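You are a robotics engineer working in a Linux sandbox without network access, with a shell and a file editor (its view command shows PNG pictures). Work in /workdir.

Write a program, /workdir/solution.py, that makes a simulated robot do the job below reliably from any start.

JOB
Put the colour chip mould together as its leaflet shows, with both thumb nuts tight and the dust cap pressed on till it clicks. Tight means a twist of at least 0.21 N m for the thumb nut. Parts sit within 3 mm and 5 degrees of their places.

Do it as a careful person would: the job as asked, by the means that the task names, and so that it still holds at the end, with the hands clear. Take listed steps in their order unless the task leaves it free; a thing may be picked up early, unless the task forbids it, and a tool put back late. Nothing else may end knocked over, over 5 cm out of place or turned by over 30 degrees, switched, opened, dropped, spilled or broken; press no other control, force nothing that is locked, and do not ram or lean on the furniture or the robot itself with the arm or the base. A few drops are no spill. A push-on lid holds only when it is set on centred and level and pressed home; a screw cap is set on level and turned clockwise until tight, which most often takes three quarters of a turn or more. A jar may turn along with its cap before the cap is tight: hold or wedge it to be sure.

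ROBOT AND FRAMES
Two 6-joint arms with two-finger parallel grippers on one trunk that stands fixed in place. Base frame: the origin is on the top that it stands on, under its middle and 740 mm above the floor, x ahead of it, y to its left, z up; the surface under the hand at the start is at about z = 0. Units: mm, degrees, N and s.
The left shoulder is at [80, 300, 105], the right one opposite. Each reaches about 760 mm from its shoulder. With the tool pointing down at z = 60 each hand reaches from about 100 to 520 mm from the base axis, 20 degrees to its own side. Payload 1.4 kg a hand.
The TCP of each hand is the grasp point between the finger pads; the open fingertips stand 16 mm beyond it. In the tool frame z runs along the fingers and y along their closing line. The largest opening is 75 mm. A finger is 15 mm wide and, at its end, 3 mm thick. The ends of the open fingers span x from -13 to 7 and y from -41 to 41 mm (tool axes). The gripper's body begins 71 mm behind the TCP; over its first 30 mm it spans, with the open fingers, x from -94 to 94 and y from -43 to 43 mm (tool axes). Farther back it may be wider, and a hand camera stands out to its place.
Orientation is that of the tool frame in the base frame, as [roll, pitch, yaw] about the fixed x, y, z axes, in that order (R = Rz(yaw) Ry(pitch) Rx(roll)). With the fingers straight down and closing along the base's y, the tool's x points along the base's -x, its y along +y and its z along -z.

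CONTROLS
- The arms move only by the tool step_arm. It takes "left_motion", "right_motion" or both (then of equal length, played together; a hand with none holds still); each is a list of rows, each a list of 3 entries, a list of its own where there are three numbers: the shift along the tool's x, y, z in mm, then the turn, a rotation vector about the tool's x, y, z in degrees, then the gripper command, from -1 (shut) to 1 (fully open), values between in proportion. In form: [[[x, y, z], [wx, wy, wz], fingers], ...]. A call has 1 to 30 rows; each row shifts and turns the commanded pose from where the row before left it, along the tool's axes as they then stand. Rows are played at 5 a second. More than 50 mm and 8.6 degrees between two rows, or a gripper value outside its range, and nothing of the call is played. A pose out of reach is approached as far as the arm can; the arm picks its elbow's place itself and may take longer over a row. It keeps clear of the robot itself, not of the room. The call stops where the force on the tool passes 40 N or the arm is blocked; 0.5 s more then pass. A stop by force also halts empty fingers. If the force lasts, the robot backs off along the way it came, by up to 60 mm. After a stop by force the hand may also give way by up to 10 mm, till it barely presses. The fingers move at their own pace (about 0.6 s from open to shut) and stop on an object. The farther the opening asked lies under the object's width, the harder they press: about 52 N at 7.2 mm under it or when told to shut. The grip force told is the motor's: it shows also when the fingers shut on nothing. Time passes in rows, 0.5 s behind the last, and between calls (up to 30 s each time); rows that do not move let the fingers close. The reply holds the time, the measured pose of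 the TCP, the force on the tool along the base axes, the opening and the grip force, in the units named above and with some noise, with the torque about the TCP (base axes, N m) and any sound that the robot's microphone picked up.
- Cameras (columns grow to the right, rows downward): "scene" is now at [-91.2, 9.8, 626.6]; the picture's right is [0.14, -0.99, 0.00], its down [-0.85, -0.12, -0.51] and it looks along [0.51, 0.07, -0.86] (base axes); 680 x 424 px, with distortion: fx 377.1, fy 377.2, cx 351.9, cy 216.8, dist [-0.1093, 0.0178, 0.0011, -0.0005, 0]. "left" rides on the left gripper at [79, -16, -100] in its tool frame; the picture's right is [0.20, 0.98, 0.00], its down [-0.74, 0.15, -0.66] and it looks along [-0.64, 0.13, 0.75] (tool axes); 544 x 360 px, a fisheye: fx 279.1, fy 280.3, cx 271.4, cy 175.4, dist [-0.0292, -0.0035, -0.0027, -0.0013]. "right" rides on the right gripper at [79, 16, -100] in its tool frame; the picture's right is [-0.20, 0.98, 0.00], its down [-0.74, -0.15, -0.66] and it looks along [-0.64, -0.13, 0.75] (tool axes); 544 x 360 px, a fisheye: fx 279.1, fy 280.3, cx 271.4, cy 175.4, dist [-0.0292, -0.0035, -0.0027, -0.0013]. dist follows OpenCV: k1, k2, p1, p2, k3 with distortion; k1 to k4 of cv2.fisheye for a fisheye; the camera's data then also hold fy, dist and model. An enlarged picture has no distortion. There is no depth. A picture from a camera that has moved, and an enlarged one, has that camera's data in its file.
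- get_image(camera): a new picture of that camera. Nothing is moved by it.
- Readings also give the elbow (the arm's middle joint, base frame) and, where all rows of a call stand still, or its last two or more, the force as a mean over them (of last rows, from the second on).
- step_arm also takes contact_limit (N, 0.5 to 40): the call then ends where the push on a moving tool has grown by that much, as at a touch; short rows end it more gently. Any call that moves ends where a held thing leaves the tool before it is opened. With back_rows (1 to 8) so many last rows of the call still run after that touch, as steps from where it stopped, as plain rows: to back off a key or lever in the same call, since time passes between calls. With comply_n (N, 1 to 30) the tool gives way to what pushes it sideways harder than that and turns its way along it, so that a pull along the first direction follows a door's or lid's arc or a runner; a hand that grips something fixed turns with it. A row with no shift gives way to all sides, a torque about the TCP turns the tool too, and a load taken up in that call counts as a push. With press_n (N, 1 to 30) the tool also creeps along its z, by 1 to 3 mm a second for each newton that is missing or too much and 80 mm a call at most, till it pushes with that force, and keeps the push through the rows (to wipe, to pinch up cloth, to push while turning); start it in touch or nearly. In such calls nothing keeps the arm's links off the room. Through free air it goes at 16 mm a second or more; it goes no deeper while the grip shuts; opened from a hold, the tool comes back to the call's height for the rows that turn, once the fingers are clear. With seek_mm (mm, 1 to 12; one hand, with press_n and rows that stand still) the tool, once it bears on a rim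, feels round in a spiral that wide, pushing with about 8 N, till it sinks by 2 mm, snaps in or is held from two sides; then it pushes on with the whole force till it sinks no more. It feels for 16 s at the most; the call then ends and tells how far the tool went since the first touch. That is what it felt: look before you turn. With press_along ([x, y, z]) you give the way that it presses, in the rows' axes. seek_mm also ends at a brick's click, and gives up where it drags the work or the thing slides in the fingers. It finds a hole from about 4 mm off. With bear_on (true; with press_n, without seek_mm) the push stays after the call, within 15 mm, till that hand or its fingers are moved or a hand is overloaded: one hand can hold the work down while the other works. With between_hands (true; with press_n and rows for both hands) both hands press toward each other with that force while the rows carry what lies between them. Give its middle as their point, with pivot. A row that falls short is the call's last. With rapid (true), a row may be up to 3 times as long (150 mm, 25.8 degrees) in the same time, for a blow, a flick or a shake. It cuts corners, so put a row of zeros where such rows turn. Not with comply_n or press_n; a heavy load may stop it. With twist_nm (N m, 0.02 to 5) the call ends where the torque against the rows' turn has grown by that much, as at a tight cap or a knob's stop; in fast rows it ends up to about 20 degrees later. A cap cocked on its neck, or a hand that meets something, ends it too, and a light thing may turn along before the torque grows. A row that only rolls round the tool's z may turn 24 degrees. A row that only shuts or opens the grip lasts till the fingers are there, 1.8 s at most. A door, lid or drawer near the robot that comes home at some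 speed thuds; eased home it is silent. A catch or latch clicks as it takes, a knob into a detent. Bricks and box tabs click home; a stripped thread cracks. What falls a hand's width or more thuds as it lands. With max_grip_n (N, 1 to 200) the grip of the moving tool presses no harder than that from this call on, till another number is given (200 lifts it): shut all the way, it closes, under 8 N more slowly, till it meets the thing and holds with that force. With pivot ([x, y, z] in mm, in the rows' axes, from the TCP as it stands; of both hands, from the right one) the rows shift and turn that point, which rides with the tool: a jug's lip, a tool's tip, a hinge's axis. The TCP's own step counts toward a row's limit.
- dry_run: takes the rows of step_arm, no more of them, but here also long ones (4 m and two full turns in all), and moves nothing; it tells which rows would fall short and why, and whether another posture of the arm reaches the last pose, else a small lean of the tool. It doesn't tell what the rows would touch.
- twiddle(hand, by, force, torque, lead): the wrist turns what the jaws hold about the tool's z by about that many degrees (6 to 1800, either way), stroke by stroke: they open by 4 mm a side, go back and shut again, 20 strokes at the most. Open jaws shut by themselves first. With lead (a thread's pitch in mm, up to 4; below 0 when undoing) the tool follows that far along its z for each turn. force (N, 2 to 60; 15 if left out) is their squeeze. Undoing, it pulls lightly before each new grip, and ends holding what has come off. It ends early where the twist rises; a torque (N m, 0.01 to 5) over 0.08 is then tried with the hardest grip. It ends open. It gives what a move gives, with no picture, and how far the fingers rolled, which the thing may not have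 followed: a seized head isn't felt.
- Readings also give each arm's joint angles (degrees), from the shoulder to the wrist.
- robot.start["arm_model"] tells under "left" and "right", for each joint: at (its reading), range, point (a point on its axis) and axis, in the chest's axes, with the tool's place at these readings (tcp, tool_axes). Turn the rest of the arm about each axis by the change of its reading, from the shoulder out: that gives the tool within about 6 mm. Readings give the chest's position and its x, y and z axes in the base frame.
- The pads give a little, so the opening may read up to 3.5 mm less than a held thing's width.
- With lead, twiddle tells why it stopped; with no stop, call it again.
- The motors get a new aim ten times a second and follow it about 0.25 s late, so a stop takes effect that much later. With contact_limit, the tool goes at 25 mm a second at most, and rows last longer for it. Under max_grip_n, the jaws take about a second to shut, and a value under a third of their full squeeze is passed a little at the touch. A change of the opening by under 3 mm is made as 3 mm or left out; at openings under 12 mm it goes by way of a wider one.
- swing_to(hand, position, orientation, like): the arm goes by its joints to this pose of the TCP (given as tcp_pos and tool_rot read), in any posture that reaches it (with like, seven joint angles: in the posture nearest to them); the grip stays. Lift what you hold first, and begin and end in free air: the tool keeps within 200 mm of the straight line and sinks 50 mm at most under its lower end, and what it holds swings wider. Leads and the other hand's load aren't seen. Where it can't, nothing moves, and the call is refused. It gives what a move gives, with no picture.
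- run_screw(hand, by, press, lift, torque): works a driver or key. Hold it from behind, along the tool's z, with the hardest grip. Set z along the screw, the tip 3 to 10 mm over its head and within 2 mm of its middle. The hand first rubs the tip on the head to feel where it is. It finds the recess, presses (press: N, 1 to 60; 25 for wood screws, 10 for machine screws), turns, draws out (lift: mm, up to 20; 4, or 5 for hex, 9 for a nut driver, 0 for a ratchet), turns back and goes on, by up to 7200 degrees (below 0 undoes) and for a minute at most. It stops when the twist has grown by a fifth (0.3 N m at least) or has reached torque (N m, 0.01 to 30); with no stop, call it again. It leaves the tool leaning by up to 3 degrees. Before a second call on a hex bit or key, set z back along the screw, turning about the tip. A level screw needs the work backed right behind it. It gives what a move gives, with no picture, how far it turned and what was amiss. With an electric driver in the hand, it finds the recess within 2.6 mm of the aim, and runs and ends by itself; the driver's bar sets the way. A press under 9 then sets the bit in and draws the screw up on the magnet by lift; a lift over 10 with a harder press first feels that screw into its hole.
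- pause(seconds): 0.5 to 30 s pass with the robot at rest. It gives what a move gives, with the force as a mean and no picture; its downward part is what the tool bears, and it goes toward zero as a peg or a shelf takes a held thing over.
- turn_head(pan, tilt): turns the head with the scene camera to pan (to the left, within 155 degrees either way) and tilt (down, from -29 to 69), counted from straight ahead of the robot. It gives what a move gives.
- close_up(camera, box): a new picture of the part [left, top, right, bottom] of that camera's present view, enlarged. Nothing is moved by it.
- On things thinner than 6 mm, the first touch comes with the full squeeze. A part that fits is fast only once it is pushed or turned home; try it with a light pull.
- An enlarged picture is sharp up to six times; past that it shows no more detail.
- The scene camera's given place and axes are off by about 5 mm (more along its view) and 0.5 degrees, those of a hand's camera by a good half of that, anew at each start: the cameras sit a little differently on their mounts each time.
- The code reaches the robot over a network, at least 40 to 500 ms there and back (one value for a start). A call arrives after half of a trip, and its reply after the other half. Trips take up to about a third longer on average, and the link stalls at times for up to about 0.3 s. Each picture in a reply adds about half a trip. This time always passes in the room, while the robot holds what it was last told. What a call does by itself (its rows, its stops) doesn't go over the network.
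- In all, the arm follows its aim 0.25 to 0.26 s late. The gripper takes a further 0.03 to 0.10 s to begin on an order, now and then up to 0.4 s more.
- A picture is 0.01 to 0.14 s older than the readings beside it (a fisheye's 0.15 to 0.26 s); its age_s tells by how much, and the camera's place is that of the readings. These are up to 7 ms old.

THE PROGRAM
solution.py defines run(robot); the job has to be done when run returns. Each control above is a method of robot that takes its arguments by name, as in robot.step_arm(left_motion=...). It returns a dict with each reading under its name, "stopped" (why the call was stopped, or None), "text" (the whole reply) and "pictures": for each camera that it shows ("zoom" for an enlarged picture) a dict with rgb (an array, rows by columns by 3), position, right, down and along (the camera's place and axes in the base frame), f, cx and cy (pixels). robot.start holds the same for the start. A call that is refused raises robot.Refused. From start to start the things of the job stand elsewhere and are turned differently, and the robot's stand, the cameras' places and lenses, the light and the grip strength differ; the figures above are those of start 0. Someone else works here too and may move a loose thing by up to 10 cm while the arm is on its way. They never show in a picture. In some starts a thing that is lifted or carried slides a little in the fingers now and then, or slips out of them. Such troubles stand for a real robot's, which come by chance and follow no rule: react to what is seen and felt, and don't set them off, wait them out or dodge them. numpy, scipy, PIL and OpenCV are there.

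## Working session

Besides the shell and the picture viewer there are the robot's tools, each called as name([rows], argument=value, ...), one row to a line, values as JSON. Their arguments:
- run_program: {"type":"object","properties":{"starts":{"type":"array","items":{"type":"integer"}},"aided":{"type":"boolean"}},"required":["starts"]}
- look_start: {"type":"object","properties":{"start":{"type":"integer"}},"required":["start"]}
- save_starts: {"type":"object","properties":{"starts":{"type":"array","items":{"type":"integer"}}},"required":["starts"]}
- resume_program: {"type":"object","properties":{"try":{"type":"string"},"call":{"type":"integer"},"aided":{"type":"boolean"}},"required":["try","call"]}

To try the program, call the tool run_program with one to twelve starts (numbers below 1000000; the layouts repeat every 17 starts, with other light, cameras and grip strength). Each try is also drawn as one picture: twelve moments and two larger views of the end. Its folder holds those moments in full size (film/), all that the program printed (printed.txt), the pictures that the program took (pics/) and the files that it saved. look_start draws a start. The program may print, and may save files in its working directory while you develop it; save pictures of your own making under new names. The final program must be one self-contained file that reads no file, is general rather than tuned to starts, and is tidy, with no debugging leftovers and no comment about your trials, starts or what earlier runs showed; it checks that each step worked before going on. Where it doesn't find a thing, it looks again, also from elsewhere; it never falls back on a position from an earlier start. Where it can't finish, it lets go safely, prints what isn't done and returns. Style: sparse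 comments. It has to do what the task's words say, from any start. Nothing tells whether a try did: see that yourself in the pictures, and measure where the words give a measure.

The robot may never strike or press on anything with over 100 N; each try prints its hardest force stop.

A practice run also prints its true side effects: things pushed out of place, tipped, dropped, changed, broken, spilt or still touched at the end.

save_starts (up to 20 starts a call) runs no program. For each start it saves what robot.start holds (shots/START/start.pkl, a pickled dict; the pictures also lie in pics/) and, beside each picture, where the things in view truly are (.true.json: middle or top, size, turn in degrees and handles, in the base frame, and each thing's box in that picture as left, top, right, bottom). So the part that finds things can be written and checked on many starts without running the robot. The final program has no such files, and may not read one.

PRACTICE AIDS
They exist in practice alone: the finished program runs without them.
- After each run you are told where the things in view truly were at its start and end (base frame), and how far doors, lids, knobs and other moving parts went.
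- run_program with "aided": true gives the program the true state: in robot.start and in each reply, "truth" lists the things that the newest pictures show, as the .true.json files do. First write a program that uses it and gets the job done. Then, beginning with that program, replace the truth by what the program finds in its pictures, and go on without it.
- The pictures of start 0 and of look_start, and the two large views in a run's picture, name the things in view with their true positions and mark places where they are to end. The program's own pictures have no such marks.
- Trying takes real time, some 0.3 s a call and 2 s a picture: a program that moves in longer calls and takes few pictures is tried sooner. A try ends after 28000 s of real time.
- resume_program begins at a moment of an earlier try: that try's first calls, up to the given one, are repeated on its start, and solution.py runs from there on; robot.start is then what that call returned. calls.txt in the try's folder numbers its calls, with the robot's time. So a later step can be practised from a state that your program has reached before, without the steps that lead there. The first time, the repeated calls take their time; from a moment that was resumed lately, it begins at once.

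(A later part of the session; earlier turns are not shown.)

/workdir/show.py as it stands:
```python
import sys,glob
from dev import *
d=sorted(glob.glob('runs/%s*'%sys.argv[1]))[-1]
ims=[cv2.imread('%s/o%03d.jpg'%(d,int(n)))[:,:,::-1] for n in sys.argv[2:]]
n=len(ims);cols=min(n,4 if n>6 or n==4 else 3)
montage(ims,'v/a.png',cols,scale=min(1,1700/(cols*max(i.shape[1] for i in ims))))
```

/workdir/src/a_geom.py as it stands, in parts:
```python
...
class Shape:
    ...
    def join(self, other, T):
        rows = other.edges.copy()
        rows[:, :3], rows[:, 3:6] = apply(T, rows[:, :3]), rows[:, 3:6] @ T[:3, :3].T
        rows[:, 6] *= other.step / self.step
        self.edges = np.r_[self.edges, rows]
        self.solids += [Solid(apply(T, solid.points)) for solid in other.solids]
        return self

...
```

```bash
cd /workdir && cat src/g_look.py && cat src/b_parts.py
```

```text
# ---------------------------------------------------------------- finding things

class Lost(Failed):
    """A part is not where it was believed to be."""

    def __init__(self, part):
        super().__init__(f'the {part.kind.name} is not where it was')
        self.part = part


class Missed(Lost):
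    """The fingers have not found a part, which may still lie there."""


class Lookout:
    """Knows the things in the room and finds them."""

    def __init__(self, robot):
        self.robot, self.belief = robot, Belief()
        self.head = Head(robot, self.belief)
        self.arms = [Arm(robot, name, self.belief) for name in ('left', 'right')]
        self.things = []
        self.misled = defaultdict(list)   # by kind: where one was lost, and how likely it had been a phantom
        self.board = self.bolster = None
        self.add(STAND, np.eye(4), 0, 0)

    def add(self, kind, T, shifts, turns):
        self.things.append(Thing(self.belief, kind, T, spread(T, shifts, turns)))
        return self.things[-1]

    def forget(self, thing):
        for other in [other for other in self.things if other.parent is thing]:
            self.forget(other)
        self.things.remove(thing)
        self.misled[thing.kind].append((thing.T[:3, 3], 0.3 if thing.sighted and thing.misses < 3 else 1))

    def room(self):
        return self.things[1:]

    def mould(self):
        """The bolster and the parts that sit on it."""
        return [self.bolster] + [thing for thing in self.things if isinstance(thing.parent, Thing)]

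    def loose(self, *kinds):
        return [thing for thing in self.things if thing.kind in kinds and not thing.parent]

    def missing(self, kind):
        return kind.count - sum(thing.kind is kind for thing in self.things)

    @staticmethod
    def outline(thing, margin=0.0):
        points = thing.shape.points
        return apply(thing.T, corners(points.min(0) - margin, points.max(0) + margin))

    def screen(self, view, thing, apart=()):
        """Notes in the view what may hide this thing."""
        hands = [arm for arm in self.arms if arm is view.camera and (thing is None or thing.kind is not FINGERS)]
        view.block([other for other in hands + self.things[1:] if other not in (thing, *apart)])

    def observe(self, thing, view, least=0.55):
        """Fits the thing where it is expected and learns from it if the picture bears it out."""
        self.screen(view, thing)
        fit = self.belief.match(thing, view)
        good = fit.score > least and fit.surprise < 40
        if good:
            self.belief.learn(thing, view, fit)
        return good

    def floor(self, point, part=None):
        """The height of the highest top that lies under a point."""
        plumb = point - np.outer(range(0, 60, 3), UP)
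        return max((apply(thing.T, solid.points)[:, 2].max() for thing in self.things[1:]
                    if thing is not part and (thing.parent or thing.kind in (BOARD, BOLSTER, PLATE))
                    for solid in thing.shape.solids if solid.distance(apply(inv(thing.T), plumb)).min() < 0.5),
                   default=0.0)

    def settle(self, part, T, view, doubt):
        """Takes the part to be at T, but resting on what lies under it."""
        kind = part.kind
        if kind.turned:
            T = max(T @ kind.alike[::24], key=lambda T: T[2, 2])
            T = pose(T[:3, 3]) @ spin(z=np.degrees(np.arctan2(T[1, 2], T[0, 2]))) @ spin(y=angle(T[:3, 2], UP))
        up = max([*T[:3, :3].T, *-T[:3, :3].T], key=lambda v: v[2])
        flat = angle(up, UP) < 4
        if flat:
            T = pose(T[:3, 3], swing(up, UP) @ T[:3, :3])
        levels = [self.floor(point, part) for point in T[:3, 3] + ring(0, 0, 0, doubt + 4, 8)]
        if kind is PLATE:
            levels = [max(self.floor(apply(T, (x, 0, 0)), part) for x in range(-70, 71, 5))]
        sunk = min((level - kind.bottom(T) for level in levels), key=abs)
        if abs(sunk) < doubt + 5:
            T = pose(view.at_height(T[:3, 3], T[2, 3] + sunk), T[:3, :3])
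        sure = flat and abs(sunk) < doubt + 5 and np.ptp(levels) < 2
        part.put(T, spread(T, (doubt, doubt, 0.6 if sure else 4), (0.4, 0.4, 4) if flat else 4))

    def guesses(self, kind, view, point, floor):
        """All the ways that a part may lie on that floor and be seen at this point; at a ledge it may be tipped."""
        stances = kind.stances
        around = ring(0, 0, 0, 0.8 * kind.radius, 8)
        levels = np.array([self.floor(point * (1, 1, 0) + p + (floor + 12) * UP) for p in around])
        if not kind.turned and 2 < np.ptp(levels) < 15:
            tip = pose(R=turn(550 / kind.radius * unit(np.cross(levels @ around, UP))))
            stances = stances + [raised(tip @ T, levels.min() - floor - kind.bottom(tip @ T)) for T in stances]
        return [pose(view.at_height(point, floor + T[2, 3]), T[:3, :3]) for T in stances]

    def inspect(self, arm, part):
        """Finds from close by how a loose part lies, and whether a missing one lies near it."""
        kind, at = part.kind, part.T[:3, 3]
        view = arm.look(at + corners([-kind.radius - 25] * 3, [kind.radius + 25] * 3) * (1, 1, 0.3))
        self.screen(view, part)
        hits = sweep(kind, kind.shape, [part.T, *self.guesses(kind, view, at, kind.bottom(part.T))], view, 20, 15)
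        part.loosen((3, 3, 1), 2)
        fit = polish(kind, kind.shape, hits, view, self.belief.match(part, view))
        if not self.plausible(kind, fit, view, [other for other in self.loose(*PARTS[1:]) if other is not part]):
            raise Lost(part)
        self.settle(part, fit.T, view, 4)
        twins = [other.T[:3, 3] for other in self.things if other.kind is kind and other is not part]
        if not self.observe(part, view) or any(norm(part.T[:3, 3] - p) < 2 * kind.half.min() - 2 for p in twins):
            raise Lost(part)
        part.sighted = True
        for other in PARTS[1:]:
            self.scan(other, [view], least=0.68)

    def plausible(self, kind, fit, view, others):
        """Whether a fit has clear edges and the right colour, and isn't just the robot or one of the others."""
        body = view.cover([apply(fit.T, solid.points) for solid in kind.shape.solids])
        free = ~(view.cover([points for thing in others for points in thing.bodies()]) | self.robot_in(view, 0))[body]
        return (fit.score > 0.5 and fit.seen > 2.5 * kind.radius and free.mean() > 0.4
                and view.tints[kind.colour][body][free].mean() > (0.1 if fit.score > 0.8 else 0.3))

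    def robot_in(self, view, margin):
        """A mask of where the robot itself shows."""
        bodies = [body for arm in self.arms for body in arm.bodies()[-7 * (arm is view.camera):]]
        return view.cover(bodies + self.things[0].bodies(), margin)

    def shown(self, view, points, margin):
        """Which of the points a view shows from well above, with a margin of so many pixels."""
        self.screen(view, None)
        eye, uv = view.eye[:3, 3], view.pixels(points)
        good = view.inside(uv, margin) & (unit(eye - points)[:, 2] > 0.6)
        good[good] = ~self.robot_in(view, margin)[tuple(uv[good, ::-1].astype(int).T)]
        for solid, back in view.blockers:
            good &= ~solid.hides(apply(back, eye), apply(back, points), 0)
        return good

    def hideouts(self, kind):
        """Points all over the table, and the odds that a missing part lies at each."""
        grid = np.array(list(product(range(-270, 181, 30), range(-450, 451, 30), [90])))
        points = apply(self.board.T, grid)
        points[:, 2] = [self.floor(point - 25 * UP) + 10 for point in points]
        odds = np.exp(-norm(np.maximum(np.abs(grid) - BOARD.half, 0)[:, :2], axis=1) / 80)
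        for spot in [spot for spot, doubt in self.misled[kind] if doubt < 1][-1:]:
            odds += 5 * np.exp(-(norm((points - spot)[:, :2], axis=1) / 120) ** 2)
        free = np.min([solid.distance(apply(inv(thing.T), points))
                       for thing in self.things for solid in thing.shape.solids], 0) > 5
        return points, odds * free

    def seeds(self, kind, view, strict):
        """Points, each with the floor under it, where edges of this kind's colour are not yet explained."""
        scale = view.scale(view.at_height(view.eye[:3, 3] + view.eye[:3, 2], 10))
        bodies = [body for thing in self.room() for body in thing.bodies()
                  if thing.kind is LEAFLET or strict and not (kind is BOLSTER and thing in self.mould())]
        tint = cv2.dilate(view.tints[kind.colour].astype(np.uint8), np.ones((5, 5))) > 0
        unexplained = tint & ~view.cover(bodies, 3 * scale) & ~self.robot_in(view, 3 * scale)
        found = []
        for uv in view.knots(unexplained, (2 + 0.7 * kind.half[1]) * scale)[:12]:
            ray = view.ray(uv)
            if ray[2] < -0.3:
                line = [view.at_height(view.eye[:3, 3] + ray, z) for z in range(75, 9, -5)]
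                point = next((p for p in line if p[2] < self.floor(p) + 12), line[-1])
                if -30 < point[0] < 540 and abs(point[1] - self.board.T[1, 3]) < 500:
                    found.append((point, min(self.floor(point), BOARD_TOP if kind is BOLSTER else 99)))
        return found

    def candidates(self, kind, shape, views, strict):
        """Fits of this kind with their views, the best first; places that have misled before count less."""
        def merit(entry):
            fit, view = entry
            doubts = sum(doubt for spot, doubt in self.misled[kind] if norm(fit.T[:3, 3] - spot) < 20)
            return fit.evidence - (0.12 if view.camera is self.head else 0.07) * doubts * fit.seen

        def whole(fit, view):
            return fit.seen and view.inside(view.pixels(apply(fit.T, shape.points))).mean() > (0.6 if kind.radius > 50 else 0.9)

        seeds, found = [], []
        for view in views:
            self.screen(view, None, self.mould() if kind is BOLSTER else ())
            seeds += [(np.abs(view.pixels(point) / view.size - 0.5).max(), point, floor, view)
                      for point, floor in self.seeds(kind, view, strict)]
        seeds.sort(key=lambda seed: seed[0])
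        for i, (_, point, floor, view) in enumerate(seeds):
            if all(seed[3] is view or norm(seed[1] - point) > 0.4 * kind.radius for seed in seeds[:i]):
                hits = sweep(kind, shape, self.guesses(kind, view, point, floor), view, 0.75 * kind.radius + 4)
                found.append((polish(kind, shape, hits[:3], view, fully=False), hits, view))
        best = []
        for fit, hits, view in sorted(found, key=lambda entry: -entry[0].seen * (entry[0].score - 0.3)):
            near = 0.6 * kind.radius * view.scale(fit.T[:3, 3])
            if whole(fit, view) and len(best) < 2 * kind.count + 2 and all(
                    norm(np.diff(view.pixels([fit.T[:3, 3], other.T[:3, 3]]), axis=0)) > near for other, _ in best):
                best.append((polish(kind, shape, [fit.T, *hits[3:]], view), view))
        return [entry for entry in sorted(best, key=merit, reverse=True) if merit(entry) > 0 and whole(*entry)]

    def scan(self, kind, views, strict=True, least=0.56):
        """Adds the missing parts of this kind that the views show; unless strict, also on or before other things."""
        least += 0.03 * sum(doubt == 1 for _, doubt in self.misled[kind])
        for fit, view in self.candidates(kind, kind.shape, views, strict) if self.missing(kind) else ():
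            others = self.loose(*PARTS[1:]) + [thing for thing in self.mould() if strict or thing.kind is kind]
            others += self.loose(BOARD, PLATE, CLOTH) * strict
            if self.missing(kind) and fit.score > least and self.plausible(kind, fit, view, others):
                part = self.add(kind, fit.T, 0, 0)
                self.settle(part, fit.T, view, 10)
                self.observe(part, view, 0.5)

    def tiles(self):
        """Close-ups from the head that cover the table round the board."""
        return [self.head.look(apply(self.board.T, corners((-130, -140, 0), (130, 140, 50)) + (x, y, 0)))
                for x in (-185, 75) for y in (-260, 0, 260)]

    def scan_closely(self, kinds, tiles):
        """Scans the sharpest close-ups of all that the tiles leave unexplained."""
        views = []
        for point, _ in [seed for kind in kinds for tile in tiles for seed in self.seeds(kind, tile, True)]:
            if not any(view.inside(view.pixels(point), 90).all() for view in views):
                views.append(self.head.look([point]))
        for kind in kinds:
            self.scan(kind, tiles if kind is PLATE else views)

    def locate_bolster(self, views):
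        """Finds the bolster with all that it carries."""
        shape = bolster_shape()
        for thing in self.mould()[1:]:
            shape.join(thing.shape, inv(self.bolster.T) @ thing.T)
        for fit, view in self.candidates(BOLSTER, shape, views, True)[:1]:
            if fit.score > 0.55:
                known, self.bolster = self.bolster, self.bolster or self.add(BOLSTER, fit.T, 0, 0)
                T = min(fit.T @ BOLSTER.alike, key=lambda T: norm(twist_to(T, self.bolster.T)[3:]))
                if not known or norm(twist_to(T, known.T)) > 18:
                    self.settle(self.bolster, T, view, 10)
                self.observe(self.bolster, view, 0.45)
                return True
        return False

    def locate_board(self, view):
        patches = view.patches('blue', BOARD_TOP)
        if patches:
            middle, size, yaw = cv2.minAreaRect(patches[0])
            T = shift(*middle) @ spin(z=(yaw + 90 * (size[0] > size[1]) + 90) % 180 - 90)
            self.board = self.board or self.add(BOARD, T, 0, 0)
            self.board.put(T, spread(T, (8, 12, 0), (0, 0, 1.5)))
        return bool(patches)

    def locate_cloths(self, view):
        """Notes the heaps of cloth beside the board as mounds."""
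        for rim in view.patches('orange', 0):
            foot = np.c_[rim, np.zeros(len(rim))]
            cone = Solid(np.r_[view.at_height(foot, -50), view.at_height(foot, 150)])
            tower = Solid(np.r_[foot - 50 * UP, foot + 150 * UP])
            grid = np.array(list(product(*map(np.linspace, rim.min(0), rim.max(0)), (0, 35, 70))))
            mound = grid[np.maximum(cone.distance(grid), tower.distance(grid)) < -2 - grid[:, 2] ** 2 / 330]
            if mound[:, 2].any():
                self.add(CLOTH, np.eye(4), 0, 0).shape = Shape(4.0, [Solid(mound)])

    def free_spots(self, part):
        """A few places on the board that lie well clear of everything."""
        probe = Shape(1.0, [block((-1, -1, 0), (1, 1, 1))])
        grid = [apply(self.board.T, (x, y, 15)) for x in range(-105, 106, 30) for y in range(-270, 271, 30)]
        others = [thing for thing in self.things[1:] if thing is not part]
        shapes = [(Shape(1.0, thing.shape.solids[thing is self.board:]), thing.T) for thing in others]
        free = np.array([min(gap(probe, pose(p), shape, T, 70) for shape, T in shapes) for p in grid])
        merit = np.where(free > part.kind.radius + 12, free - 0.1 * norm(grid - self.bolster.T[:3, 3], axis=1), -np.inf)
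        spots = []
        while len(spots) < 5 and np.isfinite(merit.max()):
            spots.append(grid[merit.argmax()][:2])
            merit[norm(np.array(grid)[:, :2] - spots[-1], axis=1) < 80] = -np.inf
        return spots
# ---------------------------------------------------------------- the kit

BOARD_TOP = 8.0
PAD = np.array([-1.0, 0.0, 16.0])   # middle of the fingertips' end, in the tool's frame


class Kind:
    """A kind of thing, with the turns that leave it alike, the ways it may lie and the ways to grip it.

    A grip pinches the part at a height on its axis, with the fingertips a bite beyond that point.
    """

    def __init__(self, name, colour, shape, twins=(), turned=False, heights=(0,), bites=(0,), axes=(1,), count=1):
        self.name, self.colour, self.shape, self.turned, self.count = name, colour, shape, turned, count
        self.squeeze = 12 if colour == 'red' else 200
        self.half = shape.points.max(0)
        self.radius = norm(shape.points, axis=1).max()
        twins = [np.eye(4), *twins]
        self.alike = np.array([T @ spin(z=a) for T in twins for a in range(0, 360 if turned else 1, 15)])
        self.faces = [np.eye(4), spin(y=90), spin(y=180)]
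        if turned:
            self.faces = self.faces[:4 - len(twins)]
            tilts = [(0, 1), (25, 8), (55, 14), (90, 20), (125, 14), (155, 8), (180, 1)][:10 - 3 * len(twins)]
            ways = [(1, 1, lean, height, bite) for lean in np.arange(-142.5, 143, 7.5) for height in heights
                    for bite in bites if bite >= 2 or np.abs(turn([0, lean, 0])[0, ::2]) @ (5.1, bite) > 2.8]
            ways += [(2, 1, 0, 0, bite) for bite in bites if bite >= 2]
            attitudes = [spin(z=(180 if tilt == 90 and len(twins) > 1 else 360) * i / n) @ spin(y=tilt)
                         for tilt, n in tilts for i in range(n)]
        else:
            self.faces += [spin(x=90), spin(y=-90), spin(x=-90)][:5 - 2 * len(twins)]
            self.faces = self.faces if len(axes) > 1 else self.faces[:1]
            ways = [(axis, side, lean, 0, bite) for axis in axes for side in (1, -1)
                    for lean in (np.arange(-180, 180, 7.5) if len(axes) > 1 else range(-28, 29, 4)) for bite in bites]
            attitudes = [spin(z=a) @ face for face in self.faces
                         for a in np.arange(0, 360 if len(axes) > 1 else 180, 400 / self.radius)]
        self.stances = [raised(T, -self.bottom(T)) for T in attitudes]
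        self.grips = np.array([self.grip(*way) for way in ways])
        self.widths = np.array([2 * self.half[way[0]] for way in ways])
        self.flaws = np.array([0.35 * (max(bites) - bite) + 0.15 * abs(height - heights[0]) + 2 * (axis == 2)
                               for axis, _, _, height, bite in ways])

    @staticmethod
    def grip(axis, side, lean, height, bite):
        closing = side * np.eye(3)[axis]
        along = -UP if axis < 2 else np.eye(3)[0]
        R = np.column_stack([np.cross(closing, along), closing, along])
        return pose(height * UP, R) @ spin(y=lean) @ pose(bite * UP - PAD)

    def turn_between(self, A, B):
        """The angle between two poses of such a part, apart from turns that leave it alike."""
        D = inv(A) @ B @ self.alike
        cosine = D[:, 2, 2] if self.turned else (np.trace(D, axis1=1, axis2=2) - 2) / 2
        return np.degrees(np.arccos(min(1, cosine.max())))

    def bottom(self, T):
        return apply(T, self.shape.points)[:, 2].min()


def board_shape():
    shape = Shape(4.0).box(150, 320, 0, BOARD_TOP, 0).box(15, 95, BOARD_TOP, 20, 0.5, (85, 200))
    shape.box(20, 20, BOARD_TOP, 22, 0.5, (87, -155))
    shape.solids += [block((42, y - 4, BOARD_TOP), (108, y + 4, 16)) for y in (18, -58)]
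    return shape


def leaflet_shape():
    lean = spin(y=30)
    shape = Shape(4.0, [Solid(apply(lean, corners((0, -210, -2), (4, 210, 305))))])
    for y in (-210, -203, -101, 0, 101, 203, 210):
        shape.path(apply(lean, [(0, y, 8), (0, y, 180)]), 0.5)
    for z in (0, 7, 96):
        shape.path(apply(lean, [(0, -203, z), (0, 203, z)]))
    return shape


def stand_shape():
    """The head's pole and the feet of the arms."""
    shape = Shape(4.0).lathe([(42, 60, 0), (42, 300, 0)]).lathe([(54, 0, 0), (42, 60, 0)])
    for y in (-300, 300):
        shape.lathe([(42, 0, 0), (42, 55, 0), (60, 80, 0), (60, 140, 0)], 60, y)
        shape.solids.append(block((24, y - 100, 0), (96, y + 100, 3)))
    return shape


def bolster_shape():
    shape = Shape(2.0).box(95, 38, -22, 0, 0.3).frame(47.1, 21.8, 0)
    for k in (-1, 1):
        shape.circle(6.6, 0, 58 * k, -16 * k).lathe([(4, 0, 0), (4, 45.3, 0.3), (3, 46.3, 1)], 80 * k)
    return shape


def plate_shape():
    shape = Shape(2.0).box(95, 26, -7, 7, 0.3).circle(7.5, 7)
    for k in (-1, 1):
        shape.circle(6.6, 7, 58 * k, -16 * k).circle(5, 7, 80 * k).circle(6, 7, 37.3 * k, 11 * k)
    return shape


def runner_shape():
    shape = Shape(1.0, [block((-10, -21, -13), (10, 21, 10)), block((-10, 3.2, 10), (10, 21, 13)),
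                        block((-10, -21, 10), (10, -3.2, 13))]).frame(10, 21, -13)
    for k in (-1, 1):
        shape.path([(-10, 3.2 * k, 13), (-10, 21 * k, 13), (10, 21 * k, 13), (10, 3.2 * k, 13)])
        shape.path([(-10, 3.2 * k, 13), (10, 3.2 * k, 13)], 1.5)
        shape.path([(10 * k, -3.2, 13), (10 * k, -3.2, 10), (10 * k, 3.2, 10), (10 * k, 3.2, 13)], 2)
        for side in (-1, 1):
            shape.path([(10 * k, 21 * side, -13), (10 * k, 21 * side, 13)])
    return shape


def insert_shape():
    shape = Shape(1.0).box(18, 21, -13, 13).frame(13.9, 18.2, 13, 0.1, (2.1, 0)).circle(5.25, 11.5, 9.3, 11, 2.5)
    shape.path([(-18, -2, 13), (-18, -2, 12), (-18, 2, 12), (-18, 2, 13)], 3)
    shape.solids = [block((-18, -21, -13), (18, 21, 11.5)), block((-18, 18.2, 11.5), (18, 21, 13)),
                    block((-18, -21, 11.5), (18, -18.2, 13))]
    return shape


def pin_shape(r, h, bevel):
    return Shape(0.5).lathe([(r - bevel, -h, 1), (r, bevel - h, 1), (r, h - bevel, 1), (r - bevel, h, 1)])


STAND = Kind('stand', None, stand_shape())
BOARD = Kind('kit board', 'blue', board_shape())
LEAFLET = Kind('leaflet', None, leaflet_shape())
FINGERS, CLOTH = (Kind(name, None, Shape(1.0, [block((0, 0, 0), (1, 1, 1))])) for name in ('fingers', 'cloth'))
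BOLSTER = Kind('bolster', 'steel', bolster_shape(), [spin(z=180)])
RUNNER = Kind('runner block', 'black', runner_shape(), [spin(z=180)], bites=(-2.5, 2, 6), axes=(0, 1, 2))
INSERT = Kind('cavity insert', 'brass', insert_shape(), bites=(-2.5, 2, 6), axes=(0, 1, 2), count=2)
CORE_PIN = Kind('core pin', 'black', pin_shape(4.9, 14.5, 1.4), [spin(x=180)], True,
                heights=(2, 6, 9.5), bites=(0, 1.5, 3, 4.5, 7), count=2)
GUIDE_PIN = Kind('guide pin', 'steel', pin_shape(5.9, 21, 1.7), [spin(x=180)], True,
                 heights=(5, 11, 16), bites=(1, 2.2, 3.5, 5, 8), count=2)
PLATE = Kind('top plate', 'steel', plate_shape(), [spin(z=180)], bites=(5, 10))
NUT = Kind('thumb nut', 'black', Shape(0.7).lathe([(9.1, -9, 1), (9.1, -2.9, 0)])
           .lathe([(13.6, -2.9, 1), (13.6, 8, 0), (12.9, 9, 1)]).circle(4.2, 9).circle(4.2, -9),
           turned=True, heights=(3, 0), bites=(4, 7, 9.5), count=2)
BUSH = Kind('sprue bush', 'steel', Shape(0.7).lathe([(5.4, -17, 0.5), (6.8, -15.6, 0.5), (6.8, -3.2, 0)])
            .lathe([(12, -3.2, 1), (12, 15.5, 1), (10.5, 17, 1)]),
            turned=True, heights=(7, 2), bites=(4, 7.5))
RING = Kind('locating ring', 'orange', Shape(1.0).lathe([(22, -5.5, 1), (22, 4.7, 1), (21.2, 5.5, 1)])
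            .circle(13.4, 5.5).circle(13, -5.5), [spin(x=180)], True, bites=(2, 3.8))
CAP = Kind('dust cap', 'red', Shape(1.0).lathe([(15, -8, 1), (15, 6.5, 1), (13.5, 8, 1)]).circle(12, -8),
           turned=True, heights=(0, -3), bites=(3, 6))
UPPER_ARM = Shape(4.0).lathe([(30, -55, 0), (62, -20, 0), (62, 264, 0)])
PARTS = (PLATE, INSERT, RING, CAP, RUNNER, NUT, BUSH, GUIDE_PIN, CORE_PIN)


@lru_cache(None)
def hand_shape(opening, side):
    """The hand in the tool's frame: two fingers, the body, the wrist and the camera."""
    z = np.array([16, 14.5, 7, 0, -6, -12, -30, -50, -70])
    front = np.array([5.2, 6.6, 7.2, 7.2, 7.3, 7.3, 9.2, 9.9, 11])
    back = np.array([-5, -6.9, -13.7, -19.4, -23, -27.9, -42.5, -53.4, -80])
    outer = opening / 2 + np.array([0, 2, 3, 4.2, 5.2, 6.1, 12.2, 20.1, 21])
    inner = opening / 2 + 0.04 * np.maximum(0, -6 - z)
    shape = Shape(1.0)
    for k in (-1, 1):
        shape.path(np.c_[front, k * outer, z][:-1])
        if opening > 30:
            shape.path(np.r_[[(front[0], k * inner[0], z[0])], np.c_[back, k * inner, z][:-1]])
        for part in (slice(0, 6), slice(5, 9)):
            shape.solids.append(Solid(np.vstack([np.c_[x, k * y, z][part] for x in (front, back)
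                                                 for y in (inner, outer)])))
    shape.solids += [block((-108, -46, -110), (18, 46, -66)), block((-85, -40, -205), (-3, 40, -110)),
                     block((0, -16 * side - 20, -135), (99, -16 * side + 20, -82))]
    return shape
```

```bash
cd /workdir && cat lg.sh; ls runs | tail -12; awk '$1>=1750 && $1<=2200' runs/036_start141/log.txt | cut -c1-190 | tail -120
```

```text
#!/bin/bash
# key lines of a run log
for d in "$@"; do for f in runs/$d*/log.txt; do echo "== $f"; grep -E "SURVEY|REVIEW|TROUBLE|INSTALLED|NOT SEATED|STOPPED|SOUND|stir|TIGHT|PRESS|END" $f | cut -c1-${W:-150}; done; done
035_start128
035_start131
035_start134
035_start142
036_start136
036_start137
036_start140
036_start141
036_start144
036_start145
036_start146
036_start149
 1827   o267 sprue bush score 0.84 seen 135 sur 0 d [ 0.2  0.2 -0.3] [-0.2  0.1  0. ] at [250.   17.2  81.4] TRUE [243  14  82] t1 y-107.0
 1827   held [-1.5 -0.3 15.6] axis [ -7.8  -0.3 -56.8]
 1827   o268 top plate score 0.91 seen 358 sur 10 d [ 1.4 -0.3 -0.4] [ 0.1  0.2 -0.1] at [251.5  17.6  50.3] TRUE [245  15  51] t0 y-91.0
 1827   o269 bolster score 1.00 seen 114 sur 3 d [ 0.2  0.2 -0. ] [ 0.1 -0.  -0.1] at [251.5  18.6  29.8] TRUE [245  16  42] t0 y-90.0
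 1830   go [249.2  14.2  94. ] miss [ 0.3 -0.4 -0.5] [-0.4  0.2  0.6] lag [ 1.8 -2.   1.9]
 1831   go [249.2  14.2  92.5] miss [-0.1 -0.3 -0.1] [-0.4  0.2  0.6] lag [ 1.8 -2.   1.9]
 1831   height 16.2 off [-0.4  0.2] F [0.6, -1.0, 0.0]
 1833   height 9.5 off [1.1 0.1] F [-0.3, 0.8, 0.5]
 1837   height 7.0 off [ 1.2 -0.2] F [0.9, 0.9, 5.7]
 1839   height 6.9 off [ 1.  -0.6] F [0.0, 0.9, 6.9]
 1839   stir 2
 1848   height 5.8 off [ 1.  -0.2] F [-0.9, -1.2, 1.5]
 1848   stir 2
 1858   height 4.3 off [ 0.9 -0.5] F [-1.5, -1.9, 3.0]
 1860   height 4.4 off [ 0.8 -0.7] F [-0.8, -0.5, 3.1]
 1860   stir 2
 1869   height 3.9 off [ 1.  -0.7] F [-0.6, 0.6, 2.7]
 1869   stir 2
 1878   height 2.6 off [ 1.  -0.7] F [-1.2, -0.8, 4.5]
 1878   stir 2
 1887   height 1.2 off [ 0.9 -0.4] F [-1.5, -2.8, 6.5]
 1891   grip right 36 -> 35.6 0.0
 1893   o270 top plate score 0.92 seen 453 sur 4 d [-0.8  1.1 -0.6] [0.1 0.1 0.2] at [250.3  18.5  50.2] TRUE [245  15  51] t0 y-91.0
 1893   o271 bolster score 0.97 seen 190 sur 2 d [0.  0.1 0. ] [ 0.1 -0.1 -0.1] at [250.9  18.7  29.9] TRUE [245  16  42] t0 y-90.0
 1893   o272 sprue bush score 0.77 seen 180 sur 3 d [0.6 0.2 0.6] [ 1.2 -1.2 -0. ] at [251.3  17.7  61.6] TRUE [245  14  63] t2 y-107.0
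 1893 INSTALLED sprue bush [ -0.1  -0.2   0.    0.   -0.  180. ] clock 1244.0 call 755
 1893 STATE setting in the locating ring 755
 1893 plan locating ring right cost 20.4 from [ 399.2 -257.1   27.2] z [ 1.3  0.2 -9.9] to [249.5  14.9  77.1] z [ 0.6  1.2 -9.9] seat 0 [56, 56]
 1897   grip right 69.0 -> 68.6 0.1
 1899   o273 locating ring score 0.67 seen 343 sur 0 d [-1.3 -1.8  0. ] [-0.4  0.2 -0. ] at [ 400.7 -258.4   13.5] TRUE [ 394 -260   14] t0 y-96.0
 1900   o274 polish locating ring 0.67 [ 400.7 -258.4   13.5] axis [-0.   0.1 10. ] TRUE [ 394 -260   14] t0 y-96.0
 1900   o275 locating ring score 0.66 seen 343 sur 0 d [-0.  0.  0.] [-0.3 -0.   0. ] at [ 400.7 -258.4   13.5] TRUE [ 394 -260   14] t0 y-96.0
 1900 plan locating ring right cost 19.5 from [ 397.8 -258.5   27.3] z [ 1.3  0.1 -9.9] to [249.5  14.9  77. ] z [ 0.6  1.2 -9.9] seat 0 [56, 56]
 1902   grip right 56 -> 55.8 0.1
 1903   go [ 397.7 -258.4   62.3] miss [ 0.2  1.1 -1.7] [0.3 0.1 0.8] lag [ 0.3 -3.2  1.3]
 1905   go [ 397.7 -258.4   41.8] miss [0.2 0.6 0.9] [ 0.3 -0.1  0.8] lag [-0.5 -4.  -0.2]
 1906   o276 locating ring score 0.83 seen 331 sur 1 d [ 0.1  0.3 -0.2] [-0.1 -0.2  0. ] at [ 400.6 -257.9   13.3] TRUE [ 394 -260   14] t0 y-96.0
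 1906   go [ 397.5 -258.1   31.2] miss [0.  0.8 1.2] [ 0.4 -0.1  0.8] lag [-0.5 -4.  -0.2]
 1907   go [ 397.5 -258.1   27.2] miss [0.4 0.4 0.4] [ 0.4 -0.   0.7] lag [-0.5 -4.  -0.2]
 1910   grip right 0 -> 41.9 60.4
 1912   go [ 398.2 -257.4   72.6] miss [ 0.1 -0.8 -5.7] [-0.1  0.7  0.6] lag [-0.5 -4.  -0.2]
 1913   o277 locating ring score 0.74 seen 333 sur 2 d [ 1.3 -0.2 -0.4] [-0.5 -0.4  0. ] at [ 401.3 -258.5   52. ] TRUE [ 394 -261   52] t1 y-95.0
 1913   held [-1.  -0.3 14.3] axis [ -7.4   0.5 -56.8]
 1920   o278 locating ring score 0.80 seen 334 sur 2 d [ 0.7  0.7 -1.2] [ 0.1 -0.  -0. ] at [249.1  13.3 105.2] TRUE [243   9 106] t1 y-43.0
 1920   held [-1.3 -0.4 14.9] axis [ -7.3   0.5 -56.8]
 1920   o279 top plate score 0.92 seen 440 sur 1 d [-0.2  0.8 -0.5] [0.  0.1 0. ] at [250.4  18.3  50.3] TRUE [245  15  51] t0 y-91.0
 1920   o280 bolster score 0.97 seen 204 sur 1 d [-0.1  0.1  0. ] [ 0.1 -0.  -0.1] at [250.7  18.8  29.9] TRUE [245  16  42] t0 y-90.0
 1921   o281 sprue bush score 0.75 seen 13 sur 1 d [ 0.7  0.7 -1.4] [ 0. -0. -0.] at [251.5  18.3  59.6] TRUE [245  14  63] t2 y-107.0
 1926   go [249.3  14.7 105. ] miss [ 0.7 -0.4 -0.6] [ 0.1 -0.   0.4] lag [ 2.9 -1.4  1.1]
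 1927   o282 locating ring score 0.74 seen 333 sur 0 d [ 0.3  0.3 -0.3] [-0.  0.  0.] at [251.5  16.3  89.4] TRUE [244  14  90] t1 y-43.0
 1927   held [-1.3 -0.4 14.8] axis [ -7.4   0.5 -56.8]
 1927   o283 top plate score 0.93 seen 345 sur 11 d [ 2.  -0.8 -0.4] [ 0.   0.1 -0.2] at [252.6  16.9  50.4] TRUE [245  15  51] t0 y-91.0
 1927   o284 bolster score 0.99 seen 146 sur 2 d [ 0.2  0.2 -0.1] [ 0.  -0.  -0.1] at [252.2  18.2  29.7] TRUE [245  16  42] t0 y-90.0
 1927   o285 sprue bush score 0.00 seen 0 sur 0 d [ 0.4  0.5 -0.9] [-0. -0.  0.] at [252.5  17.4  60. ] TRUE [245  14  63] t2 y-107.0
 1930   go [250.4  14.1 101.9] miss [ 0.1  0.  -1.2] [-0.1 -0.   0.8] lag [ 2.8 -1.9 -0.1]
 1933   go [250.4  14.1 100.4] miss [0.6 0.3 0.1] [-0.  -0.1  0.8] lag [ 1.9 -2.4 -0.3]
 1933   height 22.8 off [-0.3  0.6] F [-0.8, 0.4, 0.3]
 1935   height 13.9 off [-0.3  0.4] F [0.2, 1.0, 0.9]
 1940   height 1.9 off [-0.9  0.4] F [0.1, 0.7, 0.7]
 1943   height -0.0 off [-0.9  0.7] F [0.7, 0.5, 3.3]
 1948   grip right 56 -> 55.8 0.1
 1950   o286 top plate score 0.90 seen 464 sur 6 d [-1.1  0.9 -0.1] [0.  0.1 0.2] at [250.7  17.9  50.7] TRUE [245  15  51] t0 y-91.0
 1950   o287 bolster score 0.97 seen 191 sur 2 d [-0.1 -0.   0.1] [ 0.1 -0.1 -0. ] at [251.3  18.5  29.9] TRUE [245  16  42] t0 y-90.0
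 1950   o288 sprue bush score 0.74 seen 147 sur 22 d [-0.4 -0.6  1.4] [ 0.2 -0.3 -0. ] at [250.9  16.7  62.4] TRUE [245  14  63] t2 y-107.0
 1950   o289 locating ring score 0.80 seen 310 sur 1 d [ 0.2 -0.5 -0.8] [-0.1 -0.2 -0. ] at [251.4  16.7  62.8] TRUE [245  14  63] t0 y-43.0
 1951 INSTALLED locating ring [   0.4    0.     0.     0.     0.  -120. ] clock 1289.6 call 789
 1951 STATE setting in the dust cap 789
 1951 plan dust cap right cost 20.5 from [ 316.3 -266.4   28.8] z [ 1.3  0.1 -9.9] to [249.9  14.7  92.8] z [ 0.6  1.2 -9.9] seat 0 [42, 42]
 1955   grip right 55.0 -> 55.8 0.1
 1956   o290 dust cap score 0.79 seen 184 sur 0 d [-1.  -1.1 -0.5] [-0.6 -0.5 -0. ] at [ 318.  -267.2   15.5] TRUE [ 311 -269   16] t0 y-100.0
 1956   o291 polish dust cap 0.80 [ 318.  -267.2   15.5] axis [-0.1  0.1 10. ] TRUE [ 311 -269   16] t0 y-100.0
 1956   o292 dust cap score 0.79 seen 184 sur 2 d [ 0.2  0.  -0.3] [-0.5 -0.4  0. ] at [ 317.8 -267.1   15.7] TRUE [ 311 -269   16] t0 y-100.0
 1956 plan dust cap right cost 19.7 from [ 314.8 -267.4   28.6] z [ 1.3  0.2 -9.9] to [249.9  14.7  92.9] z [ 0.6  1.2 -9.9] seat 0 [42, 42]
 1958   grip right 42 -> 41.9 0.1
 1959   go [ 314.8 -267.1   63.6] miss [ 0.9  1.  -2. ] [-0.1  0.2  0.5] lag [-1.4 -1.5  0.9]
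 1960   go [ 314.8 -267.2   46.7] miss [0.1 0.9 1.3] [-0.1 -0.2  0.6] lag [-1.4 -1.5  0.9]
 1961   o293 dust cap score 0.89 seen 179 sur 1 d [ 0.   0.8 -0.2] [ 0.1  0.1 -0. ] at [ 317.6 -266.    15.6] TRUE [ 311 -269   16] t0 y-100.0
 1962   go [ 314.9 -266.6   32.6] miss [-0.4  0.2  1.5] [-0.2 -0.1  0.7] lag [-1.4 -1.5  0.9]
 1962   go [ 314.9 -266.6   28.6] miss [-0.2  0.5  1.3] [-0.2 -0.2  0.7] lag [-1.4 -1.5  0.9]
 1964   grip right 0 -> 29.4 14.4
 1966   go [ 314.1 -265.1   72.9] miss [-1.5 -0.1 -3.1] [-0.1  0.5  0.6] lag [-1.4 -1.5  0.9]
 1966   o294 dust cap score 0.88 seen 168 sur 1 d [ 0.6 -0.2  0.2] [0.1 0.1 0. ] at [ 315.8 -265.    57.9] TRUE [ 309 -268   58] t0 y-100.0
 1966   held [-1.9 -0.2 12.1] axis [ -7.3  -0.1 -56.8]
 1973   o295 dust cap score 0.86 seen 168 sur 1 d [ 0.4  0.4 -0.7] [-0.1  0.1  0. ] at [247.9  14.9 109.3] TRUE [242  12 110] t1 y-53.0
 1973   held [-2.2 -0.3 12.5] axis [ -7.4  -0.1 -56.8]
 1973   o296 top plate score 0.91 seen 446 sur 0 d [ 0.3  0.4 -0.5] [0.  0.1 0. ] at [251.1  17.7  50.4] TRUE [245  15  51] t0 y-91.0
 1973   o297 bolster score 0.97 seen 207 sur 1 d [-0.   0.1 -0. ] [ 0. -0. -0.] at [251.1  18.4  30. ] TRUE [245  16  42] t0 y-90.0
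 1973   o298 sprue bush score 0.85 seen 84 sur 1 d [-0.4 -0.5  0.6] [-0.  -0.1 -0. ] at [250.9  16.7  61.9] TRUE [245  14  63] t2 y-107.0
 1979   go [249.1  13.8 105.5] miss [-0.2  0.1 -0.9] [0.1 0.1 0.7] lag [ 3.1 -0.1  1.4]
 1980   o299 dust cap score 0.83 seen 168 sur 0 d [-0.1 -0.1  0.2] [-0. -0. -0.] at [250.5  16.   92.8] TRUE [243  14  93] t1 y-52.0
 1980   held [-2.1 -0.3 12.2] axis [ -7.4  -0.1 -56.8]
 1980   o300 top plate score 0.92 seen 318 sur 8 d [ 1.7 -0.2 -0.5] [ 0.   0.1 -0.1] at [252.5  17.   50.4] TRUE [245  15  51] t0 y-91.0
 1980   o301 bolster score 1.00 seen 114 sur 2 d [ 0.2  0.2 -0.2] [ 0.  -0.  -0.1] at [252.3  18.   29.9] TRUE [245  16  42] t0 y-90.0
 1980   o302 sprue bush score 0.98 seen 18 sur 2 d [-0.1 -0.5  0.6] [-0.1 -0.1 -0. ] at [252.1  16.2  62. ] TRUE [245  14  63] t2 y-107.0
 1983   go [250.2  13.5 102.3] miss [ 0.1  0.8 -0.3] [0.2 0.1 0.8] lag [ 2.9 -1.7  0.9]
 1986   go [250.2  13.5 100.8] miss [-0.1 -0.5 -2.6] [-0.1  0.2  0.9] lag [ 2.6 -1.7  3.2]
 1986   height 6.0 off [ 0.5 -0.2] F [0.2, 1.4, 0.4]
 1989   height 1.0 off [-0.8  0. ] F [0.0, 0.6, 3.4]
 1992   height 0.7 off [-0.7  0.4] F [-0.4, 0.8, 4.6]
 1995   grip right 42 -> 42.2 0.2
 1998   o303 top plate score 0.64 seen 433 sur 8 d [-1.9  0.2 -1.4] [-0.2  0.1  0.2] at [250.   16.9  49.6] TRUE [245  15  51] t0 y-91.0
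 1998   o304 bolster score 0.97 seen 186 sur 4 d [0.1 0.  0.1] [-0.   0.   0.2] at [251.1  18.1  30.1] TRUE [245  16  42] t0 y-90.0
 1998   o305 sprue bush score 0.00 seen 0 sur 0 d [-0.2 -0.2  0.4] [-0.  0.  0.] at [251.2  16.9  61.9] TRUE [245  14  63] t2 y-107.0
 1998   o306 dust cap score 0.76 seen 230 sur 2 d [ 0.2 -0.5  0.8] [ 0.9 -0.8 -0. ] at [251.5  16.5  81. ] TRUE [245  14  81] t2 y-53.0
 1998 INSTALLED dust cap [  0.2   0.1   0.    0.    0.  -90. ] clock 1329.6 call 821
 1998 STATE pressing the dust cap on 821
 2007   grip left 0 -> 0.0 44.5
 2015   o307 top plate score 0.90 seen 543 sur 2 d [-1.9  0.8 -0.4] [ 0.1 -0.  -0.1] at [249.   18.   50.6] TRUE [245  15  51] t0 y-91.0
 2015   o308 bolster score 0.95 seen 237 sur 1 d [ 0.1  0.  -0. ] [ 0.   0.  -0.1] at [250.2  18.6  30.1] TRUE [245  16  42] t0 y-90.0
 2015   o309 dust cap score 0.74 seen 214 sur 9 d [-0.2 -1.   1.9] [ 1.1 -0.4 -0. ] at [250.4  16.2  82.2] TRUE [245  14  81] t2 y-53.0
 2018   go [251.1  16.2 116. ] miss [-0.7 -0.6 -0.2] [-0.2 -0.2 -0.1] lag [ 2.9 -2.5  1.5]
 2020   go [251.2  16.3 108. ] miss [-0.2  0.4 -0.6] [ 0.  -0.1 -0.2] lag [ 2.7 -1.4  0.3]
 2045   SOUND heard: snap [-4.2, -0.1, 21.6]
 2050   o310 top plate score 0.91 seen 555 sur 1 d [-0.   0.9 -0.6] [ 0.1 -0.   0.2] at [250.1  18.3  50.5] TRUE [245  15  51] t0 y-91.0
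 2050   o311 bolster score 0.94 seen 244 sur 1 d [ 0.1  0.  -0. ] [ 0.  0. -0.] at [250.3  18.8  30.1] TRUE [245  16  42] t0 y-90.0
 2050   o312 dust cap score 0.68 seen 224 sur 38 d [ 1.9 -1.  -1.3] [2.  2.  0.1] at [252.3  15.4  80.7] TRUE [247  12  79] t5 y-53.0
 2050 PRESS True [ 2.   1.6 19. ]
 2050 STATE None 846
 2050 END None cpu 174 clock 1374.9 calls 846
 2052   grip left 10.0 -> 9.9 0.1
```

```bash
cd /workdir && cat > bushlog.py <<'EOF'
import glob,re,sys
for f in sorted(glob.glob('runs/03[3-9]_*/log.txt')):
    L=open(f).read().split('\n')
    for i,l in enumerate(L):
        if 'INSTALLED '+sys.argv[1] in l or 'NOT SEATED '+sys.argv[1] in l:
            hs=[];j=i-1
            while j>0 and 'plan ' not in L[j] and 'STATE' not in L[j]:
                m=re.search(r'height (\S+) off \[(.*?)\] F \[(.*?)\]',L[j])
                if m: hs.append('%s(%s)'%(m[1],m[3].split(',')[2].strip()))
                if 'stir' in L[j]: hs.append('S')
                j-=1
            t=re.search(r'TRUE.*',L[i-1])
            print(f[5:17],' '.join(hs[::-1]),'|',re.search(r'at \[.*?\]',L[i-1])[0],t and t[0])
EOF
python3 bushlog.py 'sprue bush'; grep -h -B1 PRESS runs/03[3-9]_*/log.txt | cut -c1-170 | grep -v '^--'
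```

```text
034_start104 16.0(-1.0) 10.2(1.8) 7.8(7.6) 6.7(11.5) S 5.5(3.7) S 3.6(6.0) 3.6(5.6) S 2.9(2.8) S 1.1(7.1) 1.2(4.1) | at [255.  118.2  60.9] TRUE [246 115  62] t0 y-14.0
034_start109 17.0(0.3) 11.9(1.7) 4.5(-0.3) -0.2(3.8) | at [248.6 -83.4  60.4] TRUE [244 -84  61] t0 y-61.0
034_start112 16.8(-1.3) 11.2(2.2) 3.7(-0.5) -0.6(2.2) | at [251.3  26.9  60.2] TRUE [244  29  61] t0 y-152.0
035_start122 15.3(-1.0) 13.6(2.7) 13.6(3.7) S 6.9(-0.8) 0.5(2.4) | at [139.5 130.8  57.2] TRUE [137 131  58] t8 y-33.0
035_start125 15.9(-0.6) 12.1(3.5) 10.7(6.1) S 8.9(3.1) 8.1(8.3) S 6.8(3.9) S 4.7(6.4) 4.6(7.8) S 3.4(2.5) S 1.4(7.1) 1.5(2.5) | at [ 249.  -184.5   60.2] TRUE [ 245 -184   62] t1 y-172.0
035_start131 16.8(-0.5) 8.1(-0.9) -0.2(4.0) | at [255.   17.3  59.5] TRUE [246  15  61] t0 y-63.0
035_start134 15.7(-0.4) 11.9(1.7) 6.2(0.4) -0.3(2.2) | at [247.6 -84.4  60.3] TRUE [244 -85  61] t0 y22.0
035_start142 16.5(-1.4) 10.1(1.3) 7.1(9.4) 5.3(9.9) 5.4(9.4) S 4.4(4.0) S 2.4(9.3) 2.4(4.8) S 1.2(4.2) | at [ 252.6 -187.7   61.3] TRUE [ 246 -186   62] t0 y-165.0
036_start136 15.5(0.0) 8.7(-0.4) -0.8(1.2) | at [253.8 -36.4  60.2] TRUE [245 -34  61] t0 y-49.0
036_start137 15.3(-1.2) 10.5(2.7) 9.7(5.4) S 8.9(2.7) S 7.3(4.9) 7.1(5.4) S 6.7(2.5) S 5.0(2.3) 4.8(4.1) S 4.2(2.2) S 2.7(3.9) S 0.9(5.8) | at [256.6 -38.5  61.2] TRUE [245 -36  62] t1 y-173.0
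036_start141 16.2(0.0) 9.5(0.5) 7.0(5.7) 6.9(6.9) S 5.8(1.5) S 4.3(3.0) 4.4(3.1) S 3.9(2.7) S 2.6(4.5) S 1.2(6.5) | at [251.3  17.7  61.6] TRUE [245  14  63] t2 y-107.0
036_start144 16.5(-2.1) 12.0(-1.1) 8.5(-0.2) 0.4(-1.0) | at [257.6  16.6  59.7] TRUE [246  16  61] t0 y-25.0
036_start145 16.2(-0.8) 11.4(3.5) 9.5(7.3) 7.1(7.6) 6.9(8.3) S 6.0(3.4) S 4.1(3.8) 4.1(4.6) S 3.2(3.0) S 1.1(5.7) 1.2(4.1) | at [258.1 -85.   62.6] TRUE [245 -85  63] t1 y169.0
036_start146 16.4(0.3) 7.8(-1.5) -0.2(2.7) | at [253.8  28.3  59.5] TRUE [244  27  61] t0 y-156.0
036_start149 15.4(-0.8) 6.5(-0.8) -0.2(1.9) | at [244.2  27.9  59.5] TRUE [241  25  61] t0 y-145.0
 2699   o324 dust cap score 0.80 seen 217 sur 6 d [-0.2 -1.2 -0.2] [ 1.  -0.3  0. ] at [255.8 116.1  79.3] TRUE [246 114  79] t2 y141.0
 2699 PRESS True [-0.6  0.1 16.9]
 2891   o341 dust cap score 0.82 seen 217 sur 1 d [-0.2  0.  -0.7] [-0.  -0.2 -0. ] at [248.9 -85.6  78.7] TRUE [245 -85  78] t0 y145.0
 2891 PRESS True [ 0.6 -0.8 17.5]
 3786   o415 dust cap score 0.82 seen 209 sur 3 d [ 0.  -0.6 -0.5] [0.2 0.  0. ] at [251.5  28.1  79.1] TRUE [244  29  78] t0 y-142.0
 3786 PRESS True [-0.1  0.  17. ]
 3395   o424 dust cap score 0.82 seen 217 sur 3 d [-0.1 -0.6 -0.8] [-0.1 -0.5 -0. ] at [136.8 129.8  75.5] TRUE [134 131  75] t8 y-22.0
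 3395 PRESS True [ 0.  -0.1 17.6]
 2258   o342 dust cap score 0.84 seen 229 sur 4 d [-0.4 -0.2 -1.2] [ 0.3 -0.7 -0. ] at [ 249.3 -184.9   79. ] TRUE [ 245 -184   79] t1 y81.0
 2258 PRESS True [ 0.4 -0.2 17.7]
 2438   o336 dust cap score 0.81 seen 224 sur 2 d [ 0.5  0.3 -0.9] [ 0.1 -0.2  0. ] at [254.7  16.2  79.2] TRUE [247  15  78] t0 y-136.0
 2438 PRESS True [ 0.6  0.6 18.4]
 2699   o361 dust cap score 0.81 seen 227 sur 2 d [-0.1  0.7 -0.6] [-0.3 -0.4 -0. ] at [247.4 -85.6  79.1] TRUE [244 -85  78] t0 y168.0
 2699 PRESS True [ 0.1 -0.5 17.7]
 2388   o341 dust cap score 0.83 seen 229 sur 7 d [-0.9 -0.6 -0.8] [ 0.4 -1.1  0. ] at [ 251.9 -188.3   79.5] TRUE [ 246 -186   79] t1 y80.0
 2388 PRESS True [ 0.9 -0.1 17.9]
 2414   o353 dust cap score 0.76 seen 219 sur 1 d [ 0.1 -0.4 -1. ] [-0.1  0.  -0. ] at [254.5 -36.   78.7] TRUE [246 -33  78] t0 y-121.0
 2414 PRESS True [-0.6  0.3 17.7]
 2637   o358 dust cap score 0.82 seen 225 sur 14 d [ 1.4  0.1 -0.8] [-0.5  1.5 -0. ] at [257.5 -38.1  79.8] TRUE [246 -35  79] t2 y-178.0
 2637 PRESS True [ 1.2  0.9 18.1]
 2050   o312 dust cap score 0.68 seen 224 sur 38 d [ 1.9 -1.  -1.3] [2.  2.  0.1] at [252.3  15.4  80.7] TRUE [247  12  79] t5 y-53.0
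 2050 PRESS True [ 2.   1.6 19. ]
 2258   o315 dust cap score 0.82 seen 212 sur 3 d [-0.1 -0.5 -1.6] [ 0.3 -0.2  0. ] at [257.5  15.4  78.2] TRUE [246  16  78] t0 y-46.0
 2258 PRESS True [ 0.5 -0.2 17.5]
 2196   o324 dust cap score 0.81 seen 217 sur 11 d [-0.9  0.8 -1.7] [-0.9 -0.7 -0. ] at [257.6 -83.9  79.9] TRUE [245 -85  78] t0 y92.0
 2196 PRESS True [-1.  -0.5 17.4]
 2475   o322 dust cap score 0.80 seen 216 sur 1 d [ 0.3  0.3 -0.3] [ 0. -0.  0.] at [254.5  27.9  79.9] TRUE [244  27  78] t0 y-133.0
 2475 PRESS True [ 0.5  0.8 18.7]
 2273   o329 dust cap score 0.82 seen 212 sur 1 d [-0.   0.2 -1.6] [ 0.1 -0.3  0. ] at [244.1  27.4  78.6] TRUE [241  26  78] t0 y-172.0
 2273 PRESS True [-0.  -0.3 18. ]
```

```bash
cd /workdir && python3 show.py 036_start141 272 288 306 309 312 310
```

```text
(no output)
```

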